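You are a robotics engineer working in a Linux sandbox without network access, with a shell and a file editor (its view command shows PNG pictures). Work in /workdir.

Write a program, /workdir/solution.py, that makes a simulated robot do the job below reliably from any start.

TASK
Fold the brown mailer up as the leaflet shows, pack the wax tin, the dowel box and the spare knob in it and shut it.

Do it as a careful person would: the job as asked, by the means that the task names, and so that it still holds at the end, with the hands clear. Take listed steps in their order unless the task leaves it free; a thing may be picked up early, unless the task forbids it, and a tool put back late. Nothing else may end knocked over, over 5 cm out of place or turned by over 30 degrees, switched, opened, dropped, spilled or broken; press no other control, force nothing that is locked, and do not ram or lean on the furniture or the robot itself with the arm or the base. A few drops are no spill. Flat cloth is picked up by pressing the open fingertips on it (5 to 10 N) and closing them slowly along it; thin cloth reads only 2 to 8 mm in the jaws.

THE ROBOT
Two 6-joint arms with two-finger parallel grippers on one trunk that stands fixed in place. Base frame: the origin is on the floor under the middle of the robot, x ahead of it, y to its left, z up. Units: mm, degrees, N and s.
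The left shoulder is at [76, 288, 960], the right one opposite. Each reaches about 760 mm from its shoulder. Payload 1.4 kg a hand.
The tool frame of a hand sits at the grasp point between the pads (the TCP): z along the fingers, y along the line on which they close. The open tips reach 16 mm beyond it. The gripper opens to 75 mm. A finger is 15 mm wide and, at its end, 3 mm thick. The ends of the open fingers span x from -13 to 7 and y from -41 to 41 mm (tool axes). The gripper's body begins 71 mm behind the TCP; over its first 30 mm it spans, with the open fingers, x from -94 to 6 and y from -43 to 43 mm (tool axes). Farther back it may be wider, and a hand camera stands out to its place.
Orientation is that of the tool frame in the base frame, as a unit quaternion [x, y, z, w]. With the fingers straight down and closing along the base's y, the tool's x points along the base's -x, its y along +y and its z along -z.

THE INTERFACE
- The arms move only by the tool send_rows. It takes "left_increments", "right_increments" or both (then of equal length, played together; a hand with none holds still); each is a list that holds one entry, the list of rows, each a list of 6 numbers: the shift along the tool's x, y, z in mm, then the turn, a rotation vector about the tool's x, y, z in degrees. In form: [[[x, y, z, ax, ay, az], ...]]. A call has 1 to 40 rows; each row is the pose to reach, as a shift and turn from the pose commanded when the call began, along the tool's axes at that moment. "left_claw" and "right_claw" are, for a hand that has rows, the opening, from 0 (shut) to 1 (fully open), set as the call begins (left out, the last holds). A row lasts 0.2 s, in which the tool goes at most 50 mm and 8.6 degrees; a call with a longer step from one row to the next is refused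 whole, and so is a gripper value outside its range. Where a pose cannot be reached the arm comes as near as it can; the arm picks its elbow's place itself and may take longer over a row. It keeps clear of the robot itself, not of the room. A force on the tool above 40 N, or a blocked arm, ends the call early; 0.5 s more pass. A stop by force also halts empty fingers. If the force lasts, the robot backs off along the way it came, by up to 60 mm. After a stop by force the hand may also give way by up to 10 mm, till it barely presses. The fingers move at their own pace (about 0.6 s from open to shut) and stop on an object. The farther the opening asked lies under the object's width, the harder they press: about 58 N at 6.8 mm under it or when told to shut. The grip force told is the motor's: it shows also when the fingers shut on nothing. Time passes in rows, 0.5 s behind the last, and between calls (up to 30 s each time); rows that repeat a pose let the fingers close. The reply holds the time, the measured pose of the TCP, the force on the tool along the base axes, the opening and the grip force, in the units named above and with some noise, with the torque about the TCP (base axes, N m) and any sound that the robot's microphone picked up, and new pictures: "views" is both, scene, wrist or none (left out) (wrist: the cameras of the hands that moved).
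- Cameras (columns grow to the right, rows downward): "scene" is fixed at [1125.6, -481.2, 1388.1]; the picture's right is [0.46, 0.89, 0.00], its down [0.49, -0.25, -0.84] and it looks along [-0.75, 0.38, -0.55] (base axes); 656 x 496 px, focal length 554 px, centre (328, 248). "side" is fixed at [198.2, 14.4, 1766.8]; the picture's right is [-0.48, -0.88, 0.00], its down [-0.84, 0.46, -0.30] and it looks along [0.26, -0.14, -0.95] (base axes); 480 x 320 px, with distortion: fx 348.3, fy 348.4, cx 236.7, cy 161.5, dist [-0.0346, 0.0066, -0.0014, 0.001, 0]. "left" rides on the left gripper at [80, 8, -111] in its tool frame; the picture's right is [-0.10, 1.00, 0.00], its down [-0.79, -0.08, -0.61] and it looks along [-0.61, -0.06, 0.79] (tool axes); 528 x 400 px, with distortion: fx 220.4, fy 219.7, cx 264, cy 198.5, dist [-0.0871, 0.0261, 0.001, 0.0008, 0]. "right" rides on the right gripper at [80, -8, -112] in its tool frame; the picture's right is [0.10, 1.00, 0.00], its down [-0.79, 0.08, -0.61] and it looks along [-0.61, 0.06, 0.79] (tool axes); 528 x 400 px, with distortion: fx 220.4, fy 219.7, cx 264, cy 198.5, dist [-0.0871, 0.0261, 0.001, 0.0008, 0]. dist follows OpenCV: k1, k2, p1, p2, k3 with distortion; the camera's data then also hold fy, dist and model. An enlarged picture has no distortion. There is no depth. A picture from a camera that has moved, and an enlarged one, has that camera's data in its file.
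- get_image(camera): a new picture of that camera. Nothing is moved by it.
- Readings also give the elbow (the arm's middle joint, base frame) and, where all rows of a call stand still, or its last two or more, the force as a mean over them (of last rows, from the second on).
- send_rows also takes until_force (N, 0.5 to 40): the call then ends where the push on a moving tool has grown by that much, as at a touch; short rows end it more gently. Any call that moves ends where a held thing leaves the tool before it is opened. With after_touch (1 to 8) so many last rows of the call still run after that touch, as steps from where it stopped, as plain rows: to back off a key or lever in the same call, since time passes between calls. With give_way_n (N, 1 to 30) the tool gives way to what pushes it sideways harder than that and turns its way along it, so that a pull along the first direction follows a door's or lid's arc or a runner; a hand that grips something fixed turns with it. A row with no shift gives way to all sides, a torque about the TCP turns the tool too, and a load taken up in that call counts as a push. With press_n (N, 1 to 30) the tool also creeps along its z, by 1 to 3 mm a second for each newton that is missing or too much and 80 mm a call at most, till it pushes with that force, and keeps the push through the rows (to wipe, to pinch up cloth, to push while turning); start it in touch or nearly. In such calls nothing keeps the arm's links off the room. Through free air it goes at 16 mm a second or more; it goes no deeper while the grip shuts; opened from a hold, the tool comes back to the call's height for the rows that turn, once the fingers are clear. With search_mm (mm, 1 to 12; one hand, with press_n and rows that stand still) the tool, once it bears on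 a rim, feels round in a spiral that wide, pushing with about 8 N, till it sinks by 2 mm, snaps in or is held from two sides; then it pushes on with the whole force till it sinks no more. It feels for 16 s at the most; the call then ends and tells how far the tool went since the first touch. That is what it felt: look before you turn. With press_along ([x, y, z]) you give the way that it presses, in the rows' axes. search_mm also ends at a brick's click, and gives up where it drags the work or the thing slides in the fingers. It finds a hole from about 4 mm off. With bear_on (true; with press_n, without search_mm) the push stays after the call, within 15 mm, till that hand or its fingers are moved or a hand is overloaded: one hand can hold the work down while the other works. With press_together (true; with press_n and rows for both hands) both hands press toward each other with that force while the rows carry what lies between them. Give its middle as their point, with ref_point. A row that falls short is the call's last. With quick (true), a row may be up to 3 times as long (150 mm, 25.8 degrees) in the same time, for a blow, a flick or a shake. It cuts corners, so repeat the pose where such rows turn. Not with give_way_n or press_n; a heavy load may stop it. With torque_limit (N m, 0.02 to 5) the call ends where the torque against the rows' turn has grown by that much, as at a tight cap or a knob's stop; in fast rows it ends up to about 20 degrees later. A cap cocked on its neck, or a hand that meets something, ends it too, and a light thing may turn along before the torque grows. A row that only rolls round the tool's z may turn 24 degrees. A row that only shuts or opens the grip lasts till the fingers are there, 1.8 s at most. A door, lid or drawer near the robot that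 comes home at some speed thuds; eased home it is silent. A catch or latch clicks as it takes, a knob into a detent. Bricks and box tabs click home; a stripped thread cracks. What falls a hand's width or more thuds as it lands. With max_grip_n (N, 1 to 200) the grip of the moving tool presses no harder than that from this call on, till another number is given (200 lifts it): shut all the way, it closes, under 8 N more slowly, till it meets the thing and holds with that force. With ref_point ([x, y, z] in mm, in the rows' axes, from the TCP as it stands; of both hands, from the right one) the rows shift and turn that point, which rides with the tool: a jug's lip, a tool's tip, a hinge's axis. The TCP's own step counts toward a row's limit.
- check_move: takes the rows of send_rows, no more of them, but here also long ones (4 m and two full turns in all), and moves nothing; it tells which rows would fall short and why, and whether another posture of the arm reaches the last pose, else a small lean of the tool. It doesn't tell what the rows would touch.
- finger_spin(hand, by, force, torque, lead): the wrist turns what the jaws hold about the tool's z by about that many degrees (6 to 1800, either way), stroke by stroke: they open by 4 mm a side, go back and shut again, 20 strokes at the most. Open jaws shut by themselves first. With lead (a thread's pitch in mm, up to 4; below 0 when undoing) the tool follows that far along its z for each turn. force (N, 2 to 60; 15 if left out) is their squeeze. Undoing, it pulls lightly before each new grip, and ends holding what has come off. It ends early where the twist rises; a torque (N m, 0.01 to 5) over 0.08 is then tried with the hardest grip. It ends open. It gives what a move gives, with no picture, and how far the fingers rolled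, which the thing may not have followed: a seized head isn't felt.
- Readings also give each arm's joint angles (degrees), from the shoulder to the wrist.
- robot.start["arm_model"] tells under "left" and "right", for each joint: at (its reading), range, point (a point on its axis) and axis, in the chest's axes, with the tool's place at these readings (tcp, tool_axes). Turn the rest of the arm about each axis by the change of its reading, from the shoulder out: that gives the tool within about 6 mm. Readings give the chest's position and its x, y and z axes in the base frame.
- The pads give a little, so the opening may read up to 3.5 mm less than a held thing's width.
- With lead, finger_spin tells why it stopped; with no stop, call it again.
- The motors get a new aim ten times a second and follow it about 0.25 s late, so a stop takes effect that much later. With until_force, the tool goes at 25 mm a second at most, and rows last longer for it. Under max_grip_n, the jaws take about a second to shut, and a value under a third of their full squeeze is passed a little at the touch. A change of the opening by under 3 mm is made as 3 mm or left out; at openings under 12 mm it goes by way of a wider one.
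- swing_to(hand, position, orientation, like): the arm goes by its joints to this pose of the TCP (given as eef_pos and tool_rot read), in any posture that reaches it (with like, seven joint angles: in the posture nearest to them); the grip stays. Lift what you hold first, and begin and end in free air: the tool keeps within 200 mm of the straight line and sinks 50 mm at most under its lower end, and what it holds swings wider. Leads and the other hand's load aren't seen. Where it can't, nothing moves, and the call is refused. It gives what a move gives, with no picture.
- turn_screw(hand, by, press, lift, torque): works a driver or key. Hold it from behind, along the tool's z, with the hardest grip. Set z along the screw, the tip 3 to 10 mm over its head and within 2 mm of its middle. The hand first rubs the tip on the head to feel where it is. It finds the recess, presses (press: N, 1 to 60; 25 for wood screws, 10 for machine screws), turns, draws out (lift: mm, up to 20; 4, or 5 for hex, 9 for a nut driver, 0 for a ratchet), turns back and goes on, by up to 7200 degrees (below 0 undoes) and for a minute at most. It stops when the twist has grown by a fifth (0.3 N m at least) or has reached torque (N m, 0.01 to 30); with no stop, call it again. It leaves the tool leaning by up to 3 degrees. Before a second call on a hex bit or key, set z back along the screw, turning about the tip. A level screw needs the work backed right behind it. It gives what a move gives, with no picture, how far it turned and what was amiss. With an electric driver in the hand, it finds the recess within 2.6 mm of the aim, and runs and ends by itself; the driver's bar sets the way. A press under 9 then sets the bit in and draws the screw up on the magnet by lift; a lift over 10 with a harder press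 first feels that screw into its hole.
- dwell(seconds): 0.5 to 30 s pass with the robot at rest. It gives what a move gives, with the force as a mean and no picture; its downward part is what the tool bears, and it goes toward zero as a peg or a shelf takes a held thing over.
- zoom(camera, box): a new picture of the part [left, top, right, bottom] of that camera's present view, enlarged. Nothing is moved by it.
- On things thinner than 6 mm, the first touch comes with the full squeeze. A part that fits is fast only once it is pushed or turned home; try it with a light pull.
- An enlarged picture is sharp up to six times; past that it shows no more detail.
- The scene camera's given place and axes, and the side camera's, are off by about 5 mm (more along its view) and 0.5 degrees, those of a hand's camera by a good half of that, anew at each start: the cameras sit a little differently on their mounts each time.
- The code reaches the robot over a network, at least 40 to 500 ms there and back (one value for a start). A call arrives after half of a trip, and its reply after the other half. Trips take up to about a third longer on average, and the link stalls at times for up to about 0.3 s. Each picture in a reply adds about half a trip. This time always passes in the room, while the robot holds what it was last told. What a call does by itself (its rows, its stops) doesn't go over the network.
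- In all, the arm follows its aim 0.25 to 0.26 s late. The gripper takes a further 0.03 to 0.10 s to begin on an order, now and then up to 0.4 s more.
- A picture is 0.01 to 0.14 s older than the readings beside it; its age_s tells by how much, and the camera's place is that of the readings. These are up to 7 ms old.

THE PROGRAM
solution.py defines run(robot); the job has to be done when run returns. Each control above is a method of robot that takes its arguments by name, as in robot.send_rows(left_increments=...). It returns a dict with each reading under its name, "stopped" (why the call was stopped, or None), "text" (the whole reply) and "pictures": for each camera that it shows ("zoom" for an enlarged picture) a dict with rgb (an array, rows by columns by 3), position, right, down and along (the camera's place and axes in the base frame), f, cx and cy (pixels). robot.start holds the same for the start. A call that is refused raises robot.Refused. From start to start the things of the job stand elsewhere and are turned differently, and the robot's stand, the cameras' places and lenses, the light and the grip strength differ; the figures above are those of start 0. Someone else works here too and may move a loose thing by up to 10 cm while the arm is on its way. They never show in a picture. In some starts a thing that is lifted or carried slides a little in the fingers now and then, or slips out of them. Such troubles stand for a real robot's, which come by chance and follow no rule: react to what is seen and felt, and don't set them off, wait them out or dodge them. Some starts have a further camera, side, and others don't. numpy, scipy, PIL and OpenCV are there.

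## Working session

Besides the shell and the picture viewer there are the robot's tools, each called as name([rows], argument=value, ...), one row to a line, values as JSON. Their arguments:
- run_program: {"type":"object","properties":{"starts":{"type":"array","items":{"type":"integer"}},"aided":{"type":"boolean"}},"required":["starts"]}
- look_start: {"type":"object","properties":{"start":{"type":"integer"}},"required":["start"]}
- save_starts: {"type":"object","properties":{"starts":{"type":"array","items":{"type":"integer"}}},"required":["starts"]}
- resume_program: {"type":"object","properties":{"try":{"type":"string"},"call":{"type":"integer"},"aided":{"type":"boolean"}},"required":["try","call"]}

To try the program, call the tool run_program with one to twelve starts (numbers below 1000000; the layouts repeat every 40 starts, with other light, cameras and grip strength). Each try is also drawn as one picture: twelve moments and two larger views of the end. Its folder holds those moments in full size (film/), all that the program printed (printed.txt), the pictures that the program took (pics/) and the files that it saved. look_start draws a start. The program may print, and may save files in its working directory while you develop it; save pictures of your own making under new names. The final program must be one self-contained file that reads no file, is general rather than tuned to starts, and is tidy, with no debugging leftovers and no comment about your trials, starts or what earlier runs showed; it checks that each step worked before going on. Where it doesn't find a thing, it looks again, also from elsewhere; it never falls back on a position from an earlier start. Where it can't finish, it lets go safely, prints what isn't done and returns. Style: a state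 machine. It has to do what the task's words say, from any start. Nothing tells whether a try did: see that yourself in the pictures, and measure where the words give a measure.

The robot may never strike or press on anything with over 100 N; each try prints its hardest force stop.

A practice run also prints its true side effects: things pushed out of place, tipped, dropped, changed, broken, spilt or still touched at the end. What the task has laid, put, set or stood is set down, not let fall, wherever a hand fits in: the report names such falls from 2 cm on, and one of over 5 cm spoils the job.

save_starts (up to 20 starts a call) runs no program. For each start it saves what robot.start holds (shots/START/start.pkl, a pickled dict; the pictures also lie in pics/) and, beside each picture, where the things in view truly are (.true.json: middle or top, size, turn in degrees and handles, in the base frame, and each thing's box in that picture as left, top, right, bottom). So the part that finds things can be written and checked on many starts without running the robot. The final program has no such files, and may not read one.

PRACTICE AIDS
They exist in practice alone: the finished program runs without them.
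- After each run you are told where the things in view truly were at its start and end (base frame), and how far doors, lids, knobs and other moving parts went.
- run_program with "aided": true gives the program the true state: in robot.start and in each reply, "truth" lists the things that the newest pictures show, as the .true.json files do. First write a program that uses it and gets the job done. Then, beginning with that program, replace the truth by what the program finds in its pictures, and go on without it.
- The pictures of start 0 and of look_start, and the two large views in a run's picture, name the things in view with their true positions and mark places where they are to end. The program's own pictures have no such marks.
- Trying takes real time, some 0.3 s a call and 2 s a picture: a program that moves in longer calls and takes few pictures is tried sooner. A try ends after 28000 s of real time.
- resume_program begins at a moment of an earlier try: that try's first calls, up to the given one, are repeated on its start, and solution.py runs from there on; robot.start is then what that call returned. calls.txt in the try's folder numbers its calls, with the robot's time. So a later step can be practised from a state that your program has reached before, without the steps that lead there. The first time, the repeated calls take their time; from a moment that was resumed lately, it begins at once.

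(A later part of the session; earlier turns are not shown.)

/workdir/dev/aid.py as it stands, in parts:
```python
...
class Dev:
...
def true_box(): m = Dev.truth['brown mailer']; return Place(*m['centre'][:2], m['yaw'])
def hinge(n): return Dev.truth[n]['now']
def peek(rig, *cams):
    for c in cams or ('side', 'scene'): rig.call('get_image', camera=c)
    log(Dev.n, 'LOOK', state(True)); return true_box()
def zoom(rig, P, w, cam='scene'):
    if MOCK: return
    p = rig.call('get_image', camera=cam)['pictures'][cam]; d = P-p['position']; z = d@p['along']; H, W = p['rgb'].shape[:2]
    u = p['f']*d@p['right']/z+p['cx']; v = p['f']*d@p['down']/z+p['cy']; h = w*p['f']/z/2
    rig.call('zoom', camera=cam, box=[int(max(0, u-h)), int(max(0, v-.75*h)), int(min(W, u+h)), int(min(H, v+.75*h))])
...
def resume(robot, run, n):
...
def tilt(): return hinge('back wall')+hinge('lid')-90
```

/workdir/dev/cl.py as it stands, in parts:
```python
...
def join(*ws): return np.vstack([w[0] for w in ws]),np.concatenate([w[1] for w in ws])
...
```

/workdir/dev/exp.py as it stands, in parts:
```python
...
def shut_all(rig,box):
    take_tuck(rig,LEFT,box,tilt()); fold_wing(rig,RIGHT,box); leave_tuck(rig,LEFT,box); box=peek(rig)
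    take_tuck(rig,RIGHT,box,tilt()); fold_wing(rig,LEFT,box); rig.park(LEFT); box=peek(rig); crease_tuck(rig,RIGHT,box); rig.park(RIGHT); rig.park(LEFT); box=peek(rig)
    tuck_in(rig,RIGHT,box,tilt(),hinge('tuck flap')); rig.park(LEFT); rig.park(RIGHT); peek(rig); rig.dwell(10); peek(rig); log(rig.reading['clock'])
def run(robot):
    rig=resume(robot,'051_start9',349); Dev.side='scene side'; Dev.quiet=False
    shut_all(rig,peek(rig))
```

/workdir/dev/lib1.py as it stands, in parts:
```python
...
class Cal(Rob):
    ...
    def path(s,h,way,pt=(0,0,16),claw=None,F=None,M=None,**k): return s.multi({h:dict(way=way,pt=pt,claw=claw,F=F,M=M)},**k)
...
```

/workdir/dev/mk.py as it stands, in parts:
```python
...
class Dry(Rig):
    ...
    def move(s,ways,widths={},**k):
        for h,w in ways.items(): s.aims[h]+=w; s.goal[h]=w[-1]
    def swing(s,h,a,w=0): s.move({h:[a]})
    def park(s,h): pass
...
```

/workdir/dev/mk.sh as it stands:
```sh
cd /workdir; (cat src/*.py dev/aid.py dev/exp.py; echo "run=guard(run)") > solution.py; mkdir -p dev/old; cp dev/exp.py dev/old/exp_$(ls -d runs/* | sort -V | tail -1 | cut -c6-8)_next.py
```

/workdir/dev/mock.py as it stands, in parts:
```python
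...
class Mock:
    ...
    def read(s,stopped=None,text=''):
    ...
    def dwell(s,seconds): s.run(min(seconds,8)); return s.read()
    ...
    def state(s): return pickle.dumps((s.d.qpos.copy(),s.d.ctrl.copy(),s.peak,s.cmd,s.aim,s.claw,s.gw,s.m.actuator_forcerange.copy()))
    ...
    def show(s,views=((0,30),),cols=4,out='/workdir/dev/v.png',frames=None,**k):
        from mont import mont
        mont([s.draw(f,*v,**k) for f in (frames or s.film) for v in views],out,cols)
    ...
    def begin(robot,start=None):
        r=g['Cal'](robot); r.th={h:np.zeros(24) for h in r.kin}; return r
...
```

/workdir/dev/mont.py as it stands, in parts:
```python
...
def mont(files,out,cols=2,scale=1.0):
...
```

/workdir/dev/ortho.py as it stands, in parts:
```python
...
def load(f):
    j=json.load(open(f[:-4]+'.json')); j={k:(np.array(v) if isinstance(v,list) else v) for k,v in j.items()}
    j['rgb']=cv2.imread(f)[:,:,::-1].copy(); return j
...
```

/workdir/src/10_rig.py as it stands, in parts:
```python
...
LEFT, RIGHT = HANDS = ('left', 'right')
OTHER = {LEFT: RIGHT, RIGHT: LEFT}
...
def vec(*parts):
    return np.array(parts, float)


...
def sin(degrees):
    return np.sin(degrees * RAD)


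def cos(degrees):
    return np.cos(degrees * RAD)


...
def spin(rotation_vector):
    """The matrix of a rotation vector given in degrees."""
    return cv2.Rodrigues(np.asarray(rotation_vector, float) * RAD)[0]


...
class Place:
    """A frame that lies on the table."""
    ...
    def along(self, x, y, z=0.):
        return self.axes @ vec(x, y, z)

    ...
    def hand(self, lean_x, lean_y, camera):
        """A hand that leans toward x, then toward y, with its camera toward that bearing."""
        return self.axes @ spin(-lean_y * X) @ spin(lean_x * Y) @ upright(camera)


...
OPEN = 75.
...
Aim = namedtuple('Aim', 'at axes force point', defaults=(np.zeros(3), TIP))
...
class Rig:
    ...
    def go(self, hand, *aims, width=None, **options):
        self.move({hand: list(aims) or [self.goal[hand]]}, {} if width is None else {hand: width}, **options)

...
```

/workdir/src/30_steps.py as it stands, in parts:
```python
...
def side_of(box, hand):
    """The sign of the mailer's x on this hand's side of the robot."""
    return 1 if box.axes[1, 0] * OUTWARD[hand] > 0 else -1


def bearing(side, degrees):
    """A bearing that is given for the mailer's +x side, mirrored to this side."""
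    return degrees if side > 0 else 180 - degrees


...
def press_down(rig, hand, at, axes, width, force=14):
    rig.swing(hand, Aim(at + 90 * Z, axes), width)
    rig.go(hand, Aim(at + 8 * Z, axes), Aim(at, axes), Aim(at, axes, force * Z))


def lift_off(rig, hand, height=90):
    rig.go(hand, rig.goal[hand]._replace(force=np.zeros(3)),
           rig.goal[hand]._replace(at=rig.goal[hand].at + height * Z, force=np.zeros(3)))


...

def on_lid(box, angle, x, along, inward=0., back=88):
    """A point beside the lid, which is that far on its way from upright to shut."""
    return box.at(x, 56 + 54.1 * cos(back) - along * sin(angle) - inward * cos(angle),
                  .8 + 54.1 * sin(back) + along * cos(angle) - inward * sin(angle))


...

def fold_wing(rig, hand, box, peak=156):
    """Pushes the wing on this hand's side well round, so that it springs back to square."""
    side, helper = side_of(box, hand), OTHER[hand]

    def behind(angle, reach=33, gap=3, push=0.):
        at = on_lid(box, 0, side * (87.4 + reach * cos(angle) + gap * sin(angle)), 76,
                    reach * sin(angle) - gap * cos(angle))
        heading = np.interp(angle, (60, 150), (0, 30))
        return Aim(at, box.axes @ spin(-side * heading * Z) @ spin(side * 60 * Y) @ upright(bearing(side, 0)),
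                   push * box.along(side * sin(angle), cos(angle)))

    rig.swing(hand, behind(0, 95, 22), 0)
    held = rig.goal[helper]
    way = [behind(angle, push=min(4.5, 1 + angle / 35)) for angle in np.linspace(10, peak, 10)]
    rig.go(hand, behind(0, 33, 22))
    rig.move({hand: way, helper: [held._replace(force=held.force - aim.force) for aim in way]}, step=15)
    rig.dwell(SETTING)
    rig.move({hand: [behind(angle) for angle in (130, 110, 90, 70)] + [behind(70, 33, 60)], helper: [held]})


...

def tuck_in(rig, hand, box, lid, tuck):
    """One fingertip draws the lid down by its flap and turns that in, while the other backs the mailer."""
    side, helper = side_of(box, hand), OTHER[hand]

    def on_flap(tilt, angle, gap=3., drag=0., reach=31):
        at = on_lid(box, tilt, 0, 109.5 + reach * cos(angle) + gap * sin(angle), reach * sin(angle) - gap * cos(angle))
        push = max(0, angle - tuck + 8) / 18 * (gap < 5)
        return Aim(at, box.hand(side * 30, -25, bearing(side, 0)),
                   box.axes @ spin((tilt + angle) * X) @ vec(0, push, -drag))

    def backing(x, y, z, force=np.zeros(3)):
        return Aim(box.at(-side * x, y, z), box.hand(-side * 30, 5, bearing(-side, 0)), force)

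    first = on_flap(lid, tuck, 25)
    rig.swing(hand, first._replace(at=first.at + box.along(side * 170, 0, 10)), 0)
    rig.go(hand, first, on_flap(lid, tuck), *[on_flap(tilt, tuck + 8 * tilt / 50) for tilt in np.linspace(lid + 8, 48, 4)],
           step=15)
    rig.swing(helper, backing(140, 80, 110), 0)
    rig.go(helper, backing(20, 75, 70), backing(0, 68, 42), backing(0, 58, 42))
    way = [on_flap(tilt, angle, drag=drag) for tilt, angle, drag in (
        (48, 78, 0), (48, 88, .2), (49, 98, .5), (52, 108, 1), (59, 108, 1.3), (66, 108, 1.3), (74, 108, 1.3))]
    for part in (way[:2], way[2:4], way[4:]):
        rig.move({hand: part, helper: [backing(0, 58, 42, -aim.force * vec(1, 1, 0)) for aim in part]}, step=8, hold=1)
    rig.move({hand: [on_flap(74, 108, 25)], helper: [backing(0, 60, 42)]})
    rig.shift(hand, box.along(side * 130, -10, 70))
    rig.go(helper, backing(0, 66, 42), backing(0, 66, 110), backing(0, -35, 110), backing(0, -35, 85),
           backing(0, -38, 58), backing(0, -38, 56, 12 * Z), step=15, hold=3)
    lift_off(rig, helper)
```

```bash
cd /workdir; d=$(ls -d runs/* | sort -V | tail -1); echo $d; cut -c1-170 $d/log.txt; ls $d/pics | grep png | tr '\n' ' '
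```

```text
runs/052_start9
351 LOOK 390,10,741,-86 lbe=90 bw~90 low=90 lwt=88 rfe~90 liw=93 riw=93 lfe~90 rwt=87 fw~90 rbe~90 row=90 rlw=3
355 take_tuck.go l w60 e[-1  0  0] F[-2  1 -1] 390,10,741,-86
358 take_tuck.grip l w1 e[-1  0 -1] F[-1  1 -1] 390,11,741,-87
361 take_tuck.go l w1 e[-1  1 -1] F[-1  0  2] 390,11,741,-86
365 fold_wing.go r w0 e[-1  0  0] F[2 0 0] 390,11,741,-86
368 fold_wing.move r w0 e[5 0 3] F[-3 -2  0] l w1 e[-9  0 -1] F[5 1 4] 394,12,741,-85 lid=4 tf=-5 rlw=172
372 fold_wing.move r w0 e[-1 -2 -1] F[-2  0  1] l w1 e[-2  1 -1] F[0 0 2] 395,13,741,-86 lid=2 tf=-2 rlw=103
375 leave_tuck.go l w40 e[0 0 0] F[ 0  0 -1] 395,13,741,-86
378 leave_tuck.go l w40 e[-2 -2  0] F[1 0 0] 395,13,741,-86
380 LOOK 395,13,741,-86 lbe=90 bw=90 low~90 lwt=88 rfe=90 liw~93 riw=93 lfe~90 rwt=87 fw~90 rbe~90 row=90 rlw=103
384 take_tuck.go r w60 e[ 0 -1 -1] F[1 1 0] 395,13,741,-86
387 take_tuck.grip r w1 e[ 0  0 -2] F[-1  0  1] 396,13,741,-86 tf=0
390 take_tuck.go r w1 e[-1 -1 -3] F[-2  0  2] 396,13,741,-86 lid=-1
394 fold_wing.go l w0 e[-1  0  0] F[1 0 0] 396,13,741,-87
397 fold_wing.move l w0 e[7 0 5] F[-2  0  0] r w1 e[-9 -2 -2] F[5 0 6] 397,13,741,-88 llw=172 lid=2 tf=-5
401 fold_wing.move l w0 e[-2 -1 -1] F[-1 -1 -1] r w1 e[-1 -2 -2] F[ 0 -1  0] 399,12,741,-87 llw=103 lid=0 tf=-2
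404 LOOK 399,12,741,-87 lbe=90 bw=90 low~90 lwt=88 llw=103 rfe~90 liw~93 riw=93 lfe~90 rwt=87 fw=90 rbe~90 tf=-2 row=90 rlw=103
407 crease_tuc.take_front l w55 e[ 1 -2 -1] F[-1  2  0] 399,12,741,-87
410 crease_tuc.take_front l w55 e[-1 -2  0] F[-1  1  2] 399,12,741,-87
413 crease_tuc.take_front l w2 e[-1 -2  1] F[0 0 3] 398,11,741,-87 fw=89
416 crease_tuc.take_front l w2 e[-1  0  1] F[ 0  0 12] 398,11,741,-87 fw=90
419 crease_tuc.go l w2 e[-1  0  0] F[-1 -1 10] 398,11,741,-87
422 crease_tuc.go r w1 e[0 1 7] F[-5 -2  6] 401,13,741,-87 bw=84 lid=-28 tf=114
426 crease_tuc.go r w1 e[ 2 -1  0] F[1 2 2] 400,12,741,-87 bw=91 lid=-1 tf=66
429 crease_tuc.go r w30 e[1 0 0] F[0 0 1] 400,12,741,-87 lid=-5
432 crease_tuc.shift r w30 e[ 1 -1  0] F[ 0  0 -2] 400,12,741,-87
435 crease_tuc.let_go l w25 e[-1 -1  0] F[-1  0  0] 400,12,741,-87
438 crease_tuc.let_go l w25 e[-1  1 -3] F[0 0 0] 400,12,741,-87
442 LOOK 400,12,741,-87 lbe=90 bw~91 low=90 lwt=87 llw=103 rfe=90 liw=93 lid~-5 riw~93 lfe~90 rwt=87 fw~90 rbe~90 tf~66 row=90 rlw=103
446 tuck_in.go r w0 e[2 0 1] F[0 0 2] 400,12,741,-87 lid=43 tf=91
450 tuck_in.go l w0 e[ 1 -1 -1] F[1 0 0] 400,12,741,-87
453 tuck_in.move r w0 e[ 0 -1 -1] F[-1 -1  3] l w0 e[ 0 -1 -1] F[2 1 0] 399,12,741,-87 lid=45 tf=102
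456 tuck_in.move r w0 e[ 2 -2  0] F[-1  0  0] l w0 e[-10   1  -1] F[0 1 0] 390,11,741,-83 lid=21 tf=68
459 tuck_in.move r w0 e[ 8 -1  4] F[1 1 1] l w0 e[-13   2  -2] F[2 0 0] 387,11,741,-83 lid=23 tf=86
462 tuck_in.move r w0 e[-1 -1 -2] F[ 1  2 -2] l w0 e[-2  0 -1] F[2 0 0] 387,11,741,-83 tf=68
465 tuck_in.shift r w0 e[ 1  0 -1] F[0 2 0] 387,11,741,-83
468 tuck_in.go l w0 e[-5 15 -7] F[0 0 1] 300,9,741,-85
471 tuck_in.lift_off l w0 e[ 1 -1 -2] F[ 0  1 -1] 300,9,741,-85
475 LOOK 300,9,741,-85 lbe=90 bw~91 low=90 lwt=87 llw=102 rfe~90 liw=93 lid~24 riw=93 lfe~90 rwt=87 fw~90 rbe~90 tf~67 row=90 rlw=102
478 LOOK 300,9,741,-85 lbe=90 bw~91 low=90 lwt=87 llw=102 rfe~90 liw=93 lid~24 riw=93 lfe~90 rwt=87 fw~90 rbe~90 tf~67 row=90 rlw=102
727.2
402_scene.png 403_side.png 404_scene.png 407_scene.png 408_side.png 410_scene.png 411_side.png 413_scene.png 414_side.png 417_scene.png 418_side.png 420_scene.png 421_side.png 424_scene.png 425_side.png 427_scene.png 428_side.png 430_scene.png 431_side.png 432_side.png 433_scene.png 436_scene.png 437_side.png 439_scene.png 440_side.png 442_scene.png 443_side.png 446_scene.png 447_side.png 449_scene.png 450_side.png 453_scene.png 454_side.png 456_side.png 457_scene.png 459_scene.png 460_side.png 462_scene.png 463_side.png 465_scene.png 466_side.png 468_scene.png 469_side.png 471_scene.png 472_side.png 474_scene.png 475_side.png 478_scene.png 479_side.png 481_scene.png 482_side.png 484_scene.png 485_side.png 487_scene.png 488_side.png 490_scene.png 491_side.png 494_side.png 495_scene.png 498_scene.png 499_side.png 502_scene.png 503_side.png 505_scene.png 506_side.png 508_scene.png 509_side.png 511_scene.png 512_side.png 514_scene.png 515_side.png 517_scene.png 518_side.png 520_scene.png 521_side.png 523_scene.png 524_side.png 527_side.png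 528_scene.png 530_side.png 531_scene.png 
```

```bash
cd /workdir; cat dev/ov2.py dev/mont.py dev/ortho.py dev/st.py; python3 - <<'E'
import sys; sys.path.insert(0,'dev')
import cv2,numpy as np
from mont import mont
from ortho import *
ims=[]
for n in ('495_scene','498_scene','502_scene','505_scene','508_scene','511_scene'):
    import json
    im=cv2.imread(f'runs/052_start9/pics/{n}.png'); c=json.load(open(f'runs/052_start9/pics/{n}.json'))
    d=np.array([400,10,850])-c['position']; z=d@c['along']; u=int(c['f']*(d@c['right'])/z+c['cx']); v=int(c['f']*(d@c['down'])/z+c['cy'])
    ims.append(cv2.resize(im[v-70:v+70,u-85:u+85],None,fx=3,fy=3,interpolation=cv2.INTER_CUBIC))
mont(ims,'dev/v.png',3)
E
```

```text
from ov import *
def arm_overlay(run,n,pic,h,k=2):
    st=states(run)[n]; rd=st[2]; robot=Mock(); rig=begin(robot); rig.reading=rd
    J=json.load(open(f'/workdir/runs/{run}/pics/{pic}.json')); im=cv2.imread(f'/workdir/runs/{run}/pics/{pic}.png')
    im=cv2.resize((255*(im/255)**.5).astype(np.uint8),None,fx=k,fy=k,interpolation=cv2.INTER_CUBIC)
    import mujoco
    robot.d.qpos[robot.jq[h]]=rig.joints(h)-robot.kin[h].at; mujoco.mj_kinematics(robot.m,robot.d)
    for nme,(pts,_) in robot.shape.items():
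        if nme.startswith(h) and '_' not in nme:
            b=robot.d.body(robot.m.geom(nme).bodyid[0]); P=pts@b.xmat.reshape(3,3).T+b.xpos*1000
            d=P-vec(*J['position']); z=d@vec(*J['along']); uv=np.c_[J['f']*(d@vec(*J['right']))/z+J['cx'],J['f']*(d@vec(*J['down']))/z+J['cy']]*k
            cv2.polylines(im,[cv2.convexHull(uv.astype(np.int32))],True,(0,0,255) if nme[-1]=='4' else (0,255,0),1)
    return im
a=arm_overlay('050_start9',334,'383_scene','left')[150:900,450:1250]
b=arm_overlay('050_start9',333,'382_side','left',3)
cv2.imwrite('v.png',np.hstack([a,b[:750,:800]]))
r=Mock(); K=r.kin['left']; print(((K.pt-K.tcp)@K.R).round(),(K.ax@K.R).round(2),np.degrees(K.at))
import sys,cv2,numpy as np
def mont(files,out,cols=2,scale=1.0):
    ims=[cv2.imread(f) if isinstance(f,str) else f for f in files]
    ims=[cv2.resize(i,None,fx=scale,fy=scale,interpolation=cv2.INTER_AREA if scale<1 else cv2.INTER_CUBIC) for i in ims]
    h=max(i.shape[0] for i in ims); w=max(i.shape[1] for i in ims)
    rows=(len(ims)+cols-1)//cols
    o=np.zeros((rows*h,cols*w,3),np.uint8)
    for k,i in enumerate(ims):
        o[k//cols*h:k//cols*h+i.shape[0],k%cols*w:k%cols*w+i.shape[1]]=i
        if isinstance(files[k],str): cv2.putText(o,files[k].split('/')[-1][:-4],(k%cols*w+3,k//cols*h+12),0,0.4,(0,255,255),1)
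    cv2.imwrite(out,o)
if __name__=='__main__':
    mont(sys.argv[4:],sys.argv[1],int(sys.argv[2]),float(sys.argv[3]))
import json,numpy as np,cv2
def load(f):
    j=json.load(open(f[:-4]+'.json')); j={k:(np.array(v) if isinstance(v,list) else v) for k,v in j.items()}
    j['rgb']=cv2.imread(f)[:,:,::-1].copy(); return j
def proj(p,P):
    d=P-p['position']; z=d@p['along']; x=d@p['right']/z; y=d@p['down']/z
    if 'dist' in p:
        k1,k2,p1,p2,k3=p['dist']; r=x*x+y*y; g=1+k1*r+k2*r*r
        x,y=x*g+2*p1*x*y+p2*(r+2*x*x),y*g+p1*(r+2*y*y)+2*p2*x*y
    return np.stack([p['f']*x+p['cx'],p.get('fy',p['f'])*y+p['cy']],-1)
def ortho(p,x0,x1,y0,y1,res,z=740):
    X,Y=np.meshgrid(np.arange(x1,x0,-res),np.arange(y1,y0,-res),indexing='ij')
    uv=proj(p,np.stack([X,Y,0*X+z],-1)).astype(np.float32)
    return cv2.remap(p['rgb'],uv[...,0],uv[...,1],cv2.INTER_LINEAR)
if __name__=='__main__':
    from mont import mont
    ims=[]
    for s in range(40):
        o=ortho(load(f'shots/{s}/pics/000_side.png'),0,900,-650,650,4)[:,:,::-1].copy()
        o=cv2.convertScaleAbs(o,alpha=110/np.median(o))
        for x in (200,400,600,800): cv2.line(o,(0,(900-x)//4),(8,(900-x)//4),(0,255,255))
        cv2.putText(o,str(s),(5,15),0,.5,(0,255,255))
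        ims.append(o)
    mont(ims[:20],'dev/v.png',5); mont(ims[20:],'dev/v2.png',5)
import pickle,sys
def states(run):
    out={}
    with open(f'/workdir/runs/{run}/state.pkl','rb') as f:
        while True:
            try: k,b=pickle.load(f)
            except EOFError: return out
            out[k]=pickle.loads(b)
```

View /workdir/dev/v.png

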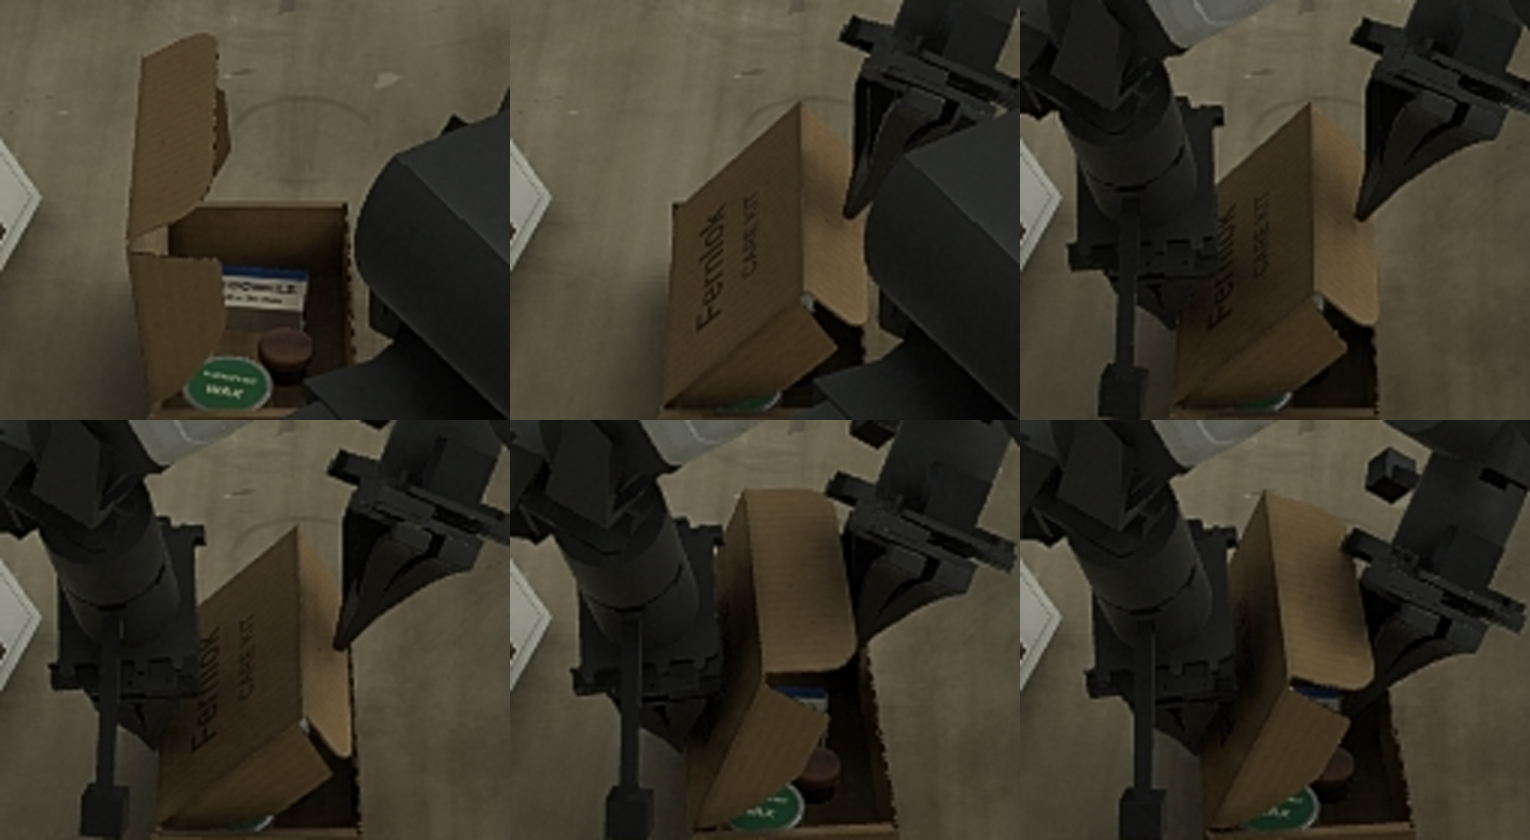

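```bash
cd /workdir; python3 - <<'E'
s=open('src/30_steps.py').read()
s=s.replace('''def on_lid(box, angle, x, along, inward=0., back=88):
    """A point beside the lid, which is that far on its way from upright to shut."""
    return box.at(x, 56 + 54.1 * cos(back) - along * sin(angle) - inward * cos(angle),
                  .8 + 54.1 * sin(back) + along * cos(angle) - inward * sin(angle))
''','''def on_lid(box, tilt, x, along, inward=0.):
    """A point beside the lid, which is that far on its way from upright to shut."""
    return box.at(x, 55.5 - along * sin(tilt) - inward * cos(tilt), 54.9 + along * cos(tilt) - inward * sin(tilt))
''').replace("peak=156","peak=150").replace("push=min(4.5, 1 + angle / 35)","push=min(3, 1 + angle / 60)")
i=s.index("def tuck_in")
s=s[:i]+'''def tuck_in(rig, hand, box, lid, tuck):
    """Draws the lid down with one finger on it and one on its flap, which goes in behind the front wall.

    The other hand stands behind the mailer and keeps it from sliding off.
    """
    side, helper, width = side_of(box, hand), OTHER[hand], 50

    def astride(tilt, angle, gap=1., drag=0., reach=30, x=18):
        at = on_lid(box, tilt, side * x, 109.5 + reach * cos(angle) + gap * sin(angle),
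                    reach * sin(angle) - gap * cos(angle))
        push = max(0, angle - tuck + 8) / 18 * (gap < 5)
        return Aim(at, box.hand(side * 35, min(0, 50 - tilt), bearing(side, 0)),
                   box.axes @ spin((tilt + angle) * X) @ vec(0, push, -drag), vec(5, side * width / 2, 16))

    def backing(x, y, z, force=np.zeros(3)):
        return Aim(box.at(-side * x, y, z), box.hand(-side * 52, 20, bearing(-side, 0)), force)

    rig.swing(hand, astride(lid, tuck, 30, x=170), width)
    rig.go(hand, astride(lid, tuck, 25), astride(lid, tuck),
           *[astride(tilt, tuck + tilt / 5) for tilt in np.linspace(lid + 8, 47, 4)], step=15)
    rig.swing(helper, backing(150, 80, 100), 0)
    rig.go(helper, backing(40, 72, 60), backing(12, 68, 44), backing(12, 59, 44))
    way = [astride(tilt, angle, drag=drag) for tilt, angle, drag in (
        (47, 85, .2), (48, 98, .5), (50, 108, .8), (53, 114, 1), (60, 114, 1.3), (67, 114, 1.3), (74, 112, 1.3))]
    for part in (way[:2], way[2:4], way[4:]):
        rig.move({hand: part, helper: [backing(12, 59, 44, -aim.force * vec(1, 1, 0)) for aim in part]}, step=8, hold=1)
    free = way[-1]._replace(force=np.zeros(3))
    rig.move({hand: [free, free._replace(at=free.at + box.along(0, -5, 55))],
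              helper: [backing(12, 62, 44), backing(150, 80, 100)]}, {hand: OPEN})


def press_lid(rig, hand, box):
    side = side_of(box, hand)
    press_down(rig, hand, box.at(0, -38, 56), box.hand(side * 15, -10, bearing(side, 0)), 0, 12)
    rig.dwell(3)
    lift_off(rig, hand)
'''
s=s.replace("""    rig.go(hand, Aim(at + 8 * Z, axes), Aim(at, axes), Aim(at, axes, force * Z))""","""    rig.go(hand, Aim(at + 20 * Z, axes), Aim(at + 8 * Z, axes), Aim(at, axes), Aim(at, axes, force * Z))""")
open('src/30_steps.py','w').write(s)
s=open('dev/exp.py').read()
s=s.replace("hinge('tuck flap')); rig.park(LEFT);","hinge('tuck flap')); rig.park(LEFT); box=peek(rig); press_lid(rig,RIGHT,box);")
i=s.index('def run')
s=s[:i]+'''def run(robot):
    rig=resume(robot,'052_start9',442); Dev.side='scene'; Dev.quiet=False
    box=peek(rig)
    tuck_in(rig,RIGHT,box,tilt(),hinge('tuck flap')); rig.park(LEFT); box=peek(rig); press_lid(rig,RIGHT,box); rig.park(RIGHT); peek(rig); rig.dwell(20); peek(rig); zoom(rig,box.at(0,0,40),300)
'''
open('dev/exp.py','w').write(s)
E
cd dev; cat > m11.py <<'E'
from mk import *
exec(open('exp.py').read())
k=eval('dict(%s)'%' '.join(sys.argv[1:])); dy=k.pop('dy',0); dz=k.pop('dz',0)
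robot=Mock((400,0,-90),edge=160,bend={'front wall':88,'back wall':89,'left lid wing':92,'right lid wing':92,'tuck flap':65,**{f'{a} {b} ear':90 for a in HANDS for b in ('front','back')}},latched=HANDS,items={n:(*Place(400,0,-90).at(x,-3)[:2],0) for n,x in (('wax tin',-48),('dowel box',7),('spare knob',54))},**k)
rig=begin(robot); state(); box=peek(rig); box.origin+=box.along(0,dy,dz)
try:
    tuck_in(rig,RIGHT,box,tilt(),hinge('tuck flap')); rig.park(LEFT); box=true_box(); press_lid(rig,RIGHT,box); rig.park(RIGHT); rig.dwell(3); peek(rig)
finally: robot.show(((-70,15),),4,frames=robot.film[:8],scale=.9,W=360,H=300)
E
for a in "fmu=.3" "dy=4" "dy=-4" "dz=4"; do python3 m11.py $a | tail -n +2| cut -c1-130 > /tmp/o$a & done; wait; cat /tmp/ofmu=.3; for a in dy=4 dy=-4 dz=4; do echo $a; grep "tuck_in.move\|text" /tmp/o$a; tail -1 /tmp/o$a; done
```

```text
4 tuck_in.go r w50 e[-1  0  0] F[2 0 1] 400,0,740,-90 bw=91 lid=49
6 tuck_in.go l w-0 e[2 0 0] F[4 0 0] 400,0,740,-89
7 tuck_in.move r w50 e[-4 -1  0] F[-4  0  2] l w-0 e[2 0 0] F[3 0 0] 400,0,740,-89 lid=52 tf=84
8 tuck_in.move r w50 e[-6 -1  0] F[-2  0  2] l w-0 e[2 0 0] F[4 0 0] 400,0,740,-89 lid=58 tf=100
9 tuck_in.move r w50 e[-4 -2 -2] F[-3  0  0] l w-0 e[2 0 0] F[4 0 0] 401,0,740,-88 lid=78
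10 tuck_in.move r w75 e[0 0 0] F[ 1  0 -1] l w0 e[0 0 0] F[-5 -1  0] 400,0,740,-88 fw=82 tf=94
12 press_lid.press_down r w-0 e[0 0 0] F[-1 -2  0] 400,0,740,-88
13 press_lid.press_down r w-0 e[-3 -2 -2] F[2 1 9] 400,0,740,-88 lid=91 tf=88
15 press_lid.lift_off r w0 e[0 0 0] F[ 0  0 -1] 400,-1,740,-88
19 LOOK 400,-1,740,-88 fw=82 bw=91 lid=91 tf=88 rfe=89 rbe=89 rlw=91 row=90 rwt=90 riw=90 lfe=89 lbe=89 llw=91 low=90 lwt=90 liw=9
dy=4
7 tuck_in.move r w50 e[-6 -1  0] F[-4  0  2] l w-0 e[-1  0  0] F[2 0 0] 402,0,740,-89 lid=53 tf=86
8 tuck_in.move r w50 e[-6 -1  0] F[-2  0  2] l w-0 e[1 0 0] F[3 0 0] 402,0,740,-89 bw=88 lid=60 tf=100
9 tuck_in.move r w50 e[-4 -3 -3] F[-2  0  0] l w-0 e[1 0 0] F[4 0 0] 403,-1,740,-88 lid=80
10 tuck_in.move r w75 e[0 0 0] F[ 1  0 -1] l w0 e[0 0 0] F[-5 -1  0] 403,-1,740,-88 fw=82 bw=90 tf=93
19 LOOK 403,-1,740,-88 fw=82 bw=91 lid=91 tf=88 rfe=89 rbe=89 rlw=91 row=90 rwt=90 riw=90 lfe=89 lbe=89 llw=91 low=90 lwt=90 liw=9
dy=-4
7 tuck_in.move r w50 e[-3 -1  0] F[-4  0  2] l w-0 e[4 0 0] F[3 0 0] 399,0,740,-89 lid=50 tf=86
8 tuck_in.move r w50 e[-3 -1  0] F[-2  0  2] l w-0 e[4 0 0] F[4 0 0] 399,0,740,-89 lid=54 tf=102
9 tuck_in.move r w50 e[-1 -2 -2] F[-2  0  1] l w-0 e[3 0 0] F[4 0 0] 398,0,740,-88 lid=75
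10 tuck_in.move r w75 e[0 0 0] F[ 1  0 -1] l w0 e[0 0 0] F[-4 -1  0] 397,0,740,-88 fw=82 tf=95
19 LOOK 397,-1,740,-88 fw=82 bw=91 lid=91 tf=88 rfe=89 rbe=89 rlw=91 row=90 rwt=90 riw=90 lfe=89 lbe=89 llw=91 low=90 lwt=90 liw=9
dz=4
7 tuck_in.move r w50 e[-2  0  0] F[-3  0  2] l w-0 e[1 0 0] F[2 0 0] 400,0,740,-89 tf=90
8 tuck_in.move r w50 e[-2 -1  0] F[-2  0  2] l w-0 e[1 0 0] F[3 0 0] 400,0,740,-89 lid=50 tf=106
9 tuck_in.move r w50 e[-1 -1 -1] F[-2  0  0] l w-0 e[1 0 0] F[3 0 0] 400,0,740,-89 lid=71 tf=108
10 tuck_in.move r w75 e[0 0 0] F[ 1  0 -1] l w0 e[0 0 0] F[-5 -1  0] 400,0,740,-89 fw=82 lid=72 tf=95
19 LOOK 400,-1,740,-89 fw=82 bw=91 lid=91 tf=88 rfe=89 rbe=89 rlw=91 row=90 rwt=90 riw=90 lfe=89 lbe=89 llw=91 low=90 lwt=90 liw=9
```

```bash
cd /workdir; sh dev/mk.sh
```

```text
(no output)
```

resume_program(try="052_start9", call=442, aided=true)

```text
start 9: the program ran to its end; ended at 708 s after 23 calls; force stops 1, the hardest at 43 N; side effects: care box lid is still touched; care box flap is still touched; care box front is still touched; picture: runs/053_start9/film.png
truly, at the start (base frame, mm): brown mailer middle [321.0, 111.0, 741.0], turned -61.0 degrees; wax tin middle [451.0, 451.0, 750.0], turned 166.0 degrees; brown mailer inside top [325.0, 113.0, 742.0], turned -61.0 degrees; dowel box middle [268.0, -310.0, 750.0], turned -151.0 degrees; spare knob middle [451.0, -114.0, 751.0], turned 59.0 degrees; brown mailer left back ear middle [336.0, 254.0, 741.0], turned to 0.0 degrees (shut 90.0, open 0.0); brown mailer back wall middle [394.0, 151.0, 741.0], turned to -0.0 degrees (shut 90.0, open 0.0); brown mailer left outer wall middle [263.0, 219.0, 741.0], turned to -0.0 degrees (shut 90.0, open 0.0); brown mailer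 left wall top middle [249.0, 245.0, 741.0], turned to 0.0 degrees (shut 90.0, open 0.0); brown mailer left lid wing middle [416.0, 285.0, 741.0], turned to 0.0 degrees (shut 90.0, open 0.0); brown mailer right front ear middle [306.0, -31.0, 741.0], turned to -0.0 degrees (shut 90.0, open 0.0); brown mailer left inner wall middle [235.0, 270.0, 741.0], turned to 0.0 degrees (shut 90.0, open 0.0); brown mailer lid middle [466.0, 190.0, 741.0], turned to -0.0 degrees (shut 90.0, open 0.0); brown mailer right inner wall middle [408.0, -48.0, 741.0], turned to 0.0 degrees (shut 90.0, open 0.0); brown mailer left front ear middle [193.0, 176.0, 741.0], turned to -0.0 degrees (shut 90.0, open 0.0); brown mailer right wall top middle [394.0, -23.0, 741.0], turned to 0.0 degrees (shut 90.0, open 0.0)
truly, at the end (base frame, mm): brown mailer middle [368.0, 50.0, 789.0], turned -95.0 degrees; wax tin middle [396.0, 94.0, 769.0], turned 120.0 degrees; brown mailer inside top [370.0, 50.0, 786.0], turned -95.0 degrees; dowel box middle [384.0, -7.0, 773.0], turned 175.0 degrees; spare knob middle [401.0, 44.0, 765.0], turned 95.0 degrees; brown mailer tuck flap middle [427.0, 45.0, 868.0], turned to 108.3 degrees (shut 90.0, open 0.0); brown mailer lid middle [446.0, 43.0, 820.0], turned to 59.6 degrees (shut 90.0, open 0.0); brown mailer front wall middle [364.0, 51.0, 851.0], turned to 91.4 degrees (shut 90.0, open 0.0); brown mailer right lid wing middle [419.0, -38.0, 823.0], turned to 102.5 degrees (shut 90.0, open 0.0); brown mailer right wall top middle [406.0, -48.0, 816.0], turned to 86.5 degrees (shut 90.0, open 0.0); brown mailer right front ear middle [366.0, -44.0, 828.0], turned to 89.5 degrees (shut 90.0, open 0.0); brown mailer right inner wall middle [383.0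, -43.0, 803.0], turned to 92.7 degrees (shut 90.0, open 0.0); brown mailer right outer wall middle [382.0, -48.0, 803.0], turned to 89.5 degrees (shut 90.0, open 0.0); brown mailer back wall middle [419.0, 45.0, 753.0], turned to 87.6 degrees (shut 90.0, open 0.0); brown mailer left lid wing middle [435.0, 128.0, 823.0], turned to 102.4 degrees (shut 90.0, open 0.0); brown mailer right back ear middle [398.0, -47.0, 774.0], turned to 89.5 degrees (shut 90.0, open 0.0)
truly, parts that move: brown mailer left back ear turns from 90 (shut) to 0 (open) degrees: 0 at the start, 0 to 0 on the way, 0 at the end; brown mailer back wall turns from 90 (shut) to 0 (open) degrees: -0 at the start, -0 to 91.4 on the way, 87.6 at the end; brown mailer left outer wall turns from 90 (shut) to 0 (open) degrees: -0 at the start, -0 to 89.5 on the way, 89.5 at the end; brown mailer left wall top turns from 90 (shut) to 0 (open) degrees: 0 at the start, 0 to 87.7 on the way, 86.6 at the end; brown mailer left lid wing turns from 90 (shut) to 0 (open) degrees: 0 at the start, 0 to 172 on the way, 102.4 at the end; brown mailer right front ear turns from 90 (shut) to 0 (open) degrees: -0 at the start, -0 to 89.5 on the way, 89.5 at the end; brown mailer left inner wall turns from 90 (shut) to 0 (open) degrees: 0 at the start, 0 to 92.7 on the way, 92.6 at the end; brown mailer lid turns from 90 (shut) to 0 (open) degrees: -0 at the start, -28.2 to 70.8 on the way, 59.6 at the end
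```

```bash
cd /workdir; d=$(ls -d runs/* | sort -V | tail -1); echo $d; cut -c1-170 $d/log.txt; ls $d/pics | grep png | tr '\n' ' '
```

```text
runs/053_start9
444 LOOK 400,12,741,-87 lbe~90 bw~91 low=90 lwt=87 llw=103 rfe=90 liw=93 lid~-5 riw~93 lfe~90 rwt=87 fw~90 rbe~90 tf~66 row=90 rlw=103
447 tuck_in.go r w50 e[3 1 0] F[1 1 2] 400,12,741,-87 lid=40 tf=92
450 tuck_in.go l w0 e[ 1 -1  0] F[2 0 0] 400,12,741,-87
452 tuck_in.move r w50 e[3 0 0] F[0 1 2] l w0 e[-1 -1  1] F[5 0 0] 399,12,741,-87 lid=43 tf=107
454 tuck_in.move r w50 e[ 1 -1  1] F[-2  1  3] l w0 e[-2 -1  0] F[4 0 1] 399,12,741,-87 lid=49 tf=114
456 tuck_in.move r w50 e[2 0 0] F[-2  1  1] l w0 e[-2  0  0] F[4 0 0] 400,13,741,-87 lid=71
458 tuck_in.move r w74 e[ 0  0 -1] F[ 0  0 -1] l w0 e[-1  0 -1] F[-2 -1  0] 395,11,741,-89 lid=37 tf=68
461 LOOK 395,11,741,-89 lbe~90 bw=91 low~90 lwt=87 llw=102 rfe~90 liw~93 lid=37 riw=93 lfe~90 rwt=87 fw=89 rbe=90 tf=68 row=90 rlw=102
463 press_lid.press_down r w48 e[18 20 11] F[ 2 -1  4] 372,20,760,-95 lid=15 tf=81
   text stopped in row 6 (right hand): the force on the tool passed its limit at 43 N (the readings are from after the stop); the commanded pose is now the measured one
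465 press_lid.press_down r w47 e[0 0 0] F[ 0 -1  6] 368,50,789,-95 bw=88 lid=60 fw=91 tf=108
g:775 run:801 press_lid:702 press_down:355 go:282 move:255 play:739 play:279  Trouble('a move was stopped (stopped in row 6 (right hand): the force on the tool passed its
500_scene.png 501_side.png 502_scene.png 505_scene.png 508_scene.png 510_scene.png 512_scene.png 514_scene.png 516_scene.png 518_side.png 519_scene.png 521_scene.png 523_scene.png 
```

```bash
cd /workdir; python3 - <<'E'
s=open('src/30_steps.py').read()
i=s.index("    free = way[-1]._replace")
s=s[:i]+'''    rig.move({hand: [on_top(77, 62, 14), on_top(81, 62, 3)], helper: [backing(12, 60, 44)]}, step=8, turn=4)
    rig.go(helper, backing(12, 66, 44), backing(150, 80, 100))
    rig.go(hand, on_top(83, 76, 0, OPEN), on_top(90, 78, 0, OPEN), on_top(90, 78, 0, OPEN, 12), width=OPEN, step=8)
    rig.dwell(3)
    lift_off(rig, hand)
'''
s=s.replace("""    def backing(x, y, z""","""    def on_top(tilt, along, lean, opening=width, press=2.):
        return Aim(on_lid(box, tilt, side * 18, along, -1), box.hand(side * 35, -lean, bearing(side, 0)), press * Z,
                   vec(5, -side * opening / 2, 16))

    def backing(x, y, z""")
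open('src/30_steps.py','w').write(s)
E
sed -i 's/box=peek(rig); press_lid(rig,RIGHT,box);//; s/box=true_box(); press_lid(rig,RIGHT,box);//' dev/exp.py dev/m11.py; cd dev; python3 m11.py | cut -c1-130; cd ..; sh dev/mk.sh
```

```text
2 LOOK 400,0,740,-89 fw=88 bw=89 tf=65 rfe=90 rbe=90 rlw=92 row=90 rwt=90 riw=90 lfe=90 lbe=90 llw=92 low=90 lwt=90 liw=90
4 tuck_in.go r w50 e[-1  0  0] F[2 0 1] 400,0,740,-89 bw=91 lid=49 tf=68
6 tuck_in.go l w-0 e[ 2  0 -1] F[ 4  0 -1] 400,0,740,-89
7 tuck_in.move r w50 e[-4 -1  0] F[-4  0  2] l w-0 e[2 0 0] F[3 0 0] 400,0,740,-89 lid=51 tf=86
8 tuck_in.move r w50 e[-5 -1  0] F[-2  0  2] l w-0 e[2 0 0] F[4 0 0] 400,0,740,-89 lid=56 tf=102
9 tuck_in.move r w50 e[-3 -2 -2] F[-2  0  0] l w-0 e[2 0 0] F[4 0 0] 401,0,740,-88 lid=76
10 tuck_in.move r w50 e[1 0 1] F[-2 -1  3] l w-0 e[1 0 0] F[0 0 0] 401,0,740,-88 fw=82 lid=80 tf=94
11 tuck_in.go l w0 e[0 0 0] F[-5 -1  0] 401,0,740,-88
12 tuck_in.go r w75 e[-2 -5 -3] F[ 1 -1 11] 400,0,740,-88 lid=91 tf=88
14 tuck_in.lift_off r w75 e[0 0 0] F[ 0  0 -1] 400,-1,740,-88
19 LOOK 400,-1,740,-88 fw=82 bw=91 lid=91 tf=88 rfe=89 rbe=89 rlw=91 row=90 rwt=90 riw=90 lfe=89 lbe=89 llw=91 low=90 lwt=90 liw=9
```

resume_program(try="052_start9", call=442, aided=true)

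```text
start 9: the program ran to its end; ended at 698 s after 16 calls; force stops 0; side effects: care box lid is still touched; care box flap is still touched; picture: runs/054_start9/film.png
truly, at the start (base frame, mm): brown mailer middle [321.0, 111.0, 741.0], turned -61.0 degrees; wax tin middle [451.0, 451.0, 750.0], turned 166.0 degrees; brown mailer inside top [325.0, 113.0, 742.0], turned -61.0 degrees; dowel box middle [268.0, -310.0, 750.0], turned -151.0 degrees; spare knob middle [451.0, -114.0, 751.0], turned 59.0 degrees; brown mailer left back ear middle [336.0, 254.0, 741.0], turned to 0.0 degrees (shut 90.0, open 0.0); brown mailer back wall middle [394.0, 151.0, 741.0], turned to -0.0 degrees (shut 90.0, open 0.0); brown mailer left outer wall middle [263.0, 219.0, 741.0], turned to -0.0 degrees (shut 90.0, open 0.0); brown mailer left wall top middle [249.0, 245.0, 741.0], turned to 0.0 degrees (shut 90.0, open 0.0); brown mailer left lid wing middle [416.0, 285.0, 741.0], turned to 0.0 degrees (shut 90.0, open 0.0); brown mailer right front ear middle [306.0, -31.0, 741.0], turned to -0.0 degrees (shut 90.0, open 0.0); brown mailer left inner wall middle [235.0, 270.0, 741.0], turned to 0.0 degrees (shut 90.0, open 0.0); brown mailer lid middle [466.0, 190.0, 741.0], turned to -0.0 degrees (shut 90.0, open 0.0); brown mailer right inner wall middle [408.0, -48.0, 741.0], turned to 0.0 degrees (shut 90.0, open 0.0); brown mailer left front ear middle [193.0, 176.0, 741.0], turned to -0.0 degrees (shut 90.0, open 0.0); brown mailer right wall top middle [394.0, -23.0, 741.0], turned to 0.0 degrees (shut 90.0, open 0.0)
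truly, at the end (base frame, mm): brown mailer middle [400.0, 13.0, 741.0], turned -87.0 degrees; wax tin middle [414.0, 47.0, 752.0], turned 168.0 degrees; brown mailer inside top [404.0, 13.0, 742.0], turned -87.0 degrees; dowel box middle [402.0, -43.0, 752.0], turned 176.0 degrees; spare knob middle [382.0, 12.0, 753.0], turned 57.0 degrees; brown mailer back wall middle [455.0, 16.0, 768.0], turned to 91.4 degrees (shut 90.0, open 0.0); brown mailer tuck flap middle [350.0, 10.0, 793.0], turned to 107.5 degrees (shut 90.0, open 0.0); brown mailer lid middle [401.0, 13.0, 806.0], turned to 76.8 degrees (shut 90.0, open 0.0); brown mailer front wall middle [344.0, 10.0, 768.0], turned to 89.6 degrees (shut 90.0, open 0.0); brown mailer right lid wing middle [399.0, -71.0, 787.0], turned to 102.6 degrees (shut 90.0, open 0.0); brown mailer right wall top middle [405.0, -81.0, 795.0], turned to 86.6 degrees (shut 90.0, open 0.0); brown mailer right inner wall middle [405.0, -78.0, 769.0], turned to 92.6 degrees (shut 90.0, open 0.0); brown mailer left lid wing middle [390.0, 95.0, 787.0], turned to 102.6 degrees (shut 90.0, open 0.0); brown mailer right outer wall middle [405.0, -83.0, 768.0], turned to 89.5 degrees (shut 90.0, open 0.0); brown mailer left wall top middle [395.0, 106.0, 795.0], turned to 86.6 degrees (shut 90.0, open 0.0); brown mailer left inner wall middle [395.0, 103.0, 769.0], turned to 92.6 degrees (shut 90.0, open 0.0)
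truly, parts that move: brown mailer left back ear turns from 90 (shut) to 0 (open) degrees: 0 at the start, 0 to 0 on the way, 0 at the end; brown mailer back wall turns from 90 (shut) to 0 (open) degrees: -0 at the start, -0 to 91.4 on the way, 91.4 at the end; brown mailer left outer wall turns from 90 (shut) to 0 (open) degrees: -0 at the start, -0 to 89.5 on the way, 89.5 at the end; brown mailer left wall top turns from 90 (shut) to 0 (open) degrees: 0 at the start, 0 to 86.6 on the way, 86.6 at the end; brown mailer left lid wing turns from 90 (shut) to 0 (open) degrees: 0 at the start, 0 to 102.7 on the way, 102.6 at the end; brown mailer right front ear turns from 90 (shut) to 0 (open) degrees: -0 at the start, -0 to 89.5 on the way, 89.5 at the end; brown mailer left inner wall turns from 90 (shut) to 0 (open) degrees: 0 at the start, 0 to 92.6 on the way, 92.6 at the end; brown mailer lid turns from 90 (shut) to 0 (open) degrees: -0 at the start, -4.9 to 76.8 on the way, 76.8 at the end
```

```bash
cd /workdir; d=$(ls -d runs/* | sort -V | tail -1); echo $d; cut -c1-170 $d/log.txt; cp $d/pics/*zoom.png dev/v.png
```

```text
runs/054_start9
444 LOOK 400,12,741,-87 lbe~90 bw~91 low=90 lwt=87 llw=103 rfe=90 liw=93 lid~-5 riw~93 lfe~90 rwt=87 fw~90 rbe~90 tf~66 row=90 rlw=103
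447 tuck_in.go r w50 e[3 1 0] F[1 2 2] 400,12,741,-87 lid=40 tf=92
450 tuck_in.go l w0 e[ 1 -1  0] F[-1  0  0] 400,12,741,-87
452 tuck_in.move r w50 e[4 0 0] F[-2 -1  1] l w0 e[ 0 -1  1] F[2 0 0] 400,12,741,-87 lid=43 tf=107
454 tuck_in.move r w50 e[ 1 -1  0] F[-3  1  4] l w0 e[-2 -1  0] F[4 0 1] 399,12,741,-87 lid=49 tf=114
456 tuck_in.move r w50 e[ 2 -1  0] F[-3  0  1] l w0 e[-2  0  0] F[4 0 0] 400,12,741,-87 lid=71
   text stopped in row 5 (right hand): the held thing left the tool; the commanded pose is now the measured one
458 tuck_in.move r w50 e[0 0 0] F[-1  0  1] l w0 e[0 0 0] F[-1  0  1] 400,13,741,-87 lid=77 tf=108
g:774 run:800 tuck_in:699 move:255 play:738 play:279  Trouble('a move was stopped (stopped in row 5 (right hand): the held thing left the tool; the commanded pose is now cp: cannot stat 'runs/054_start9/pics/*zoom.png': No such file or directory
```

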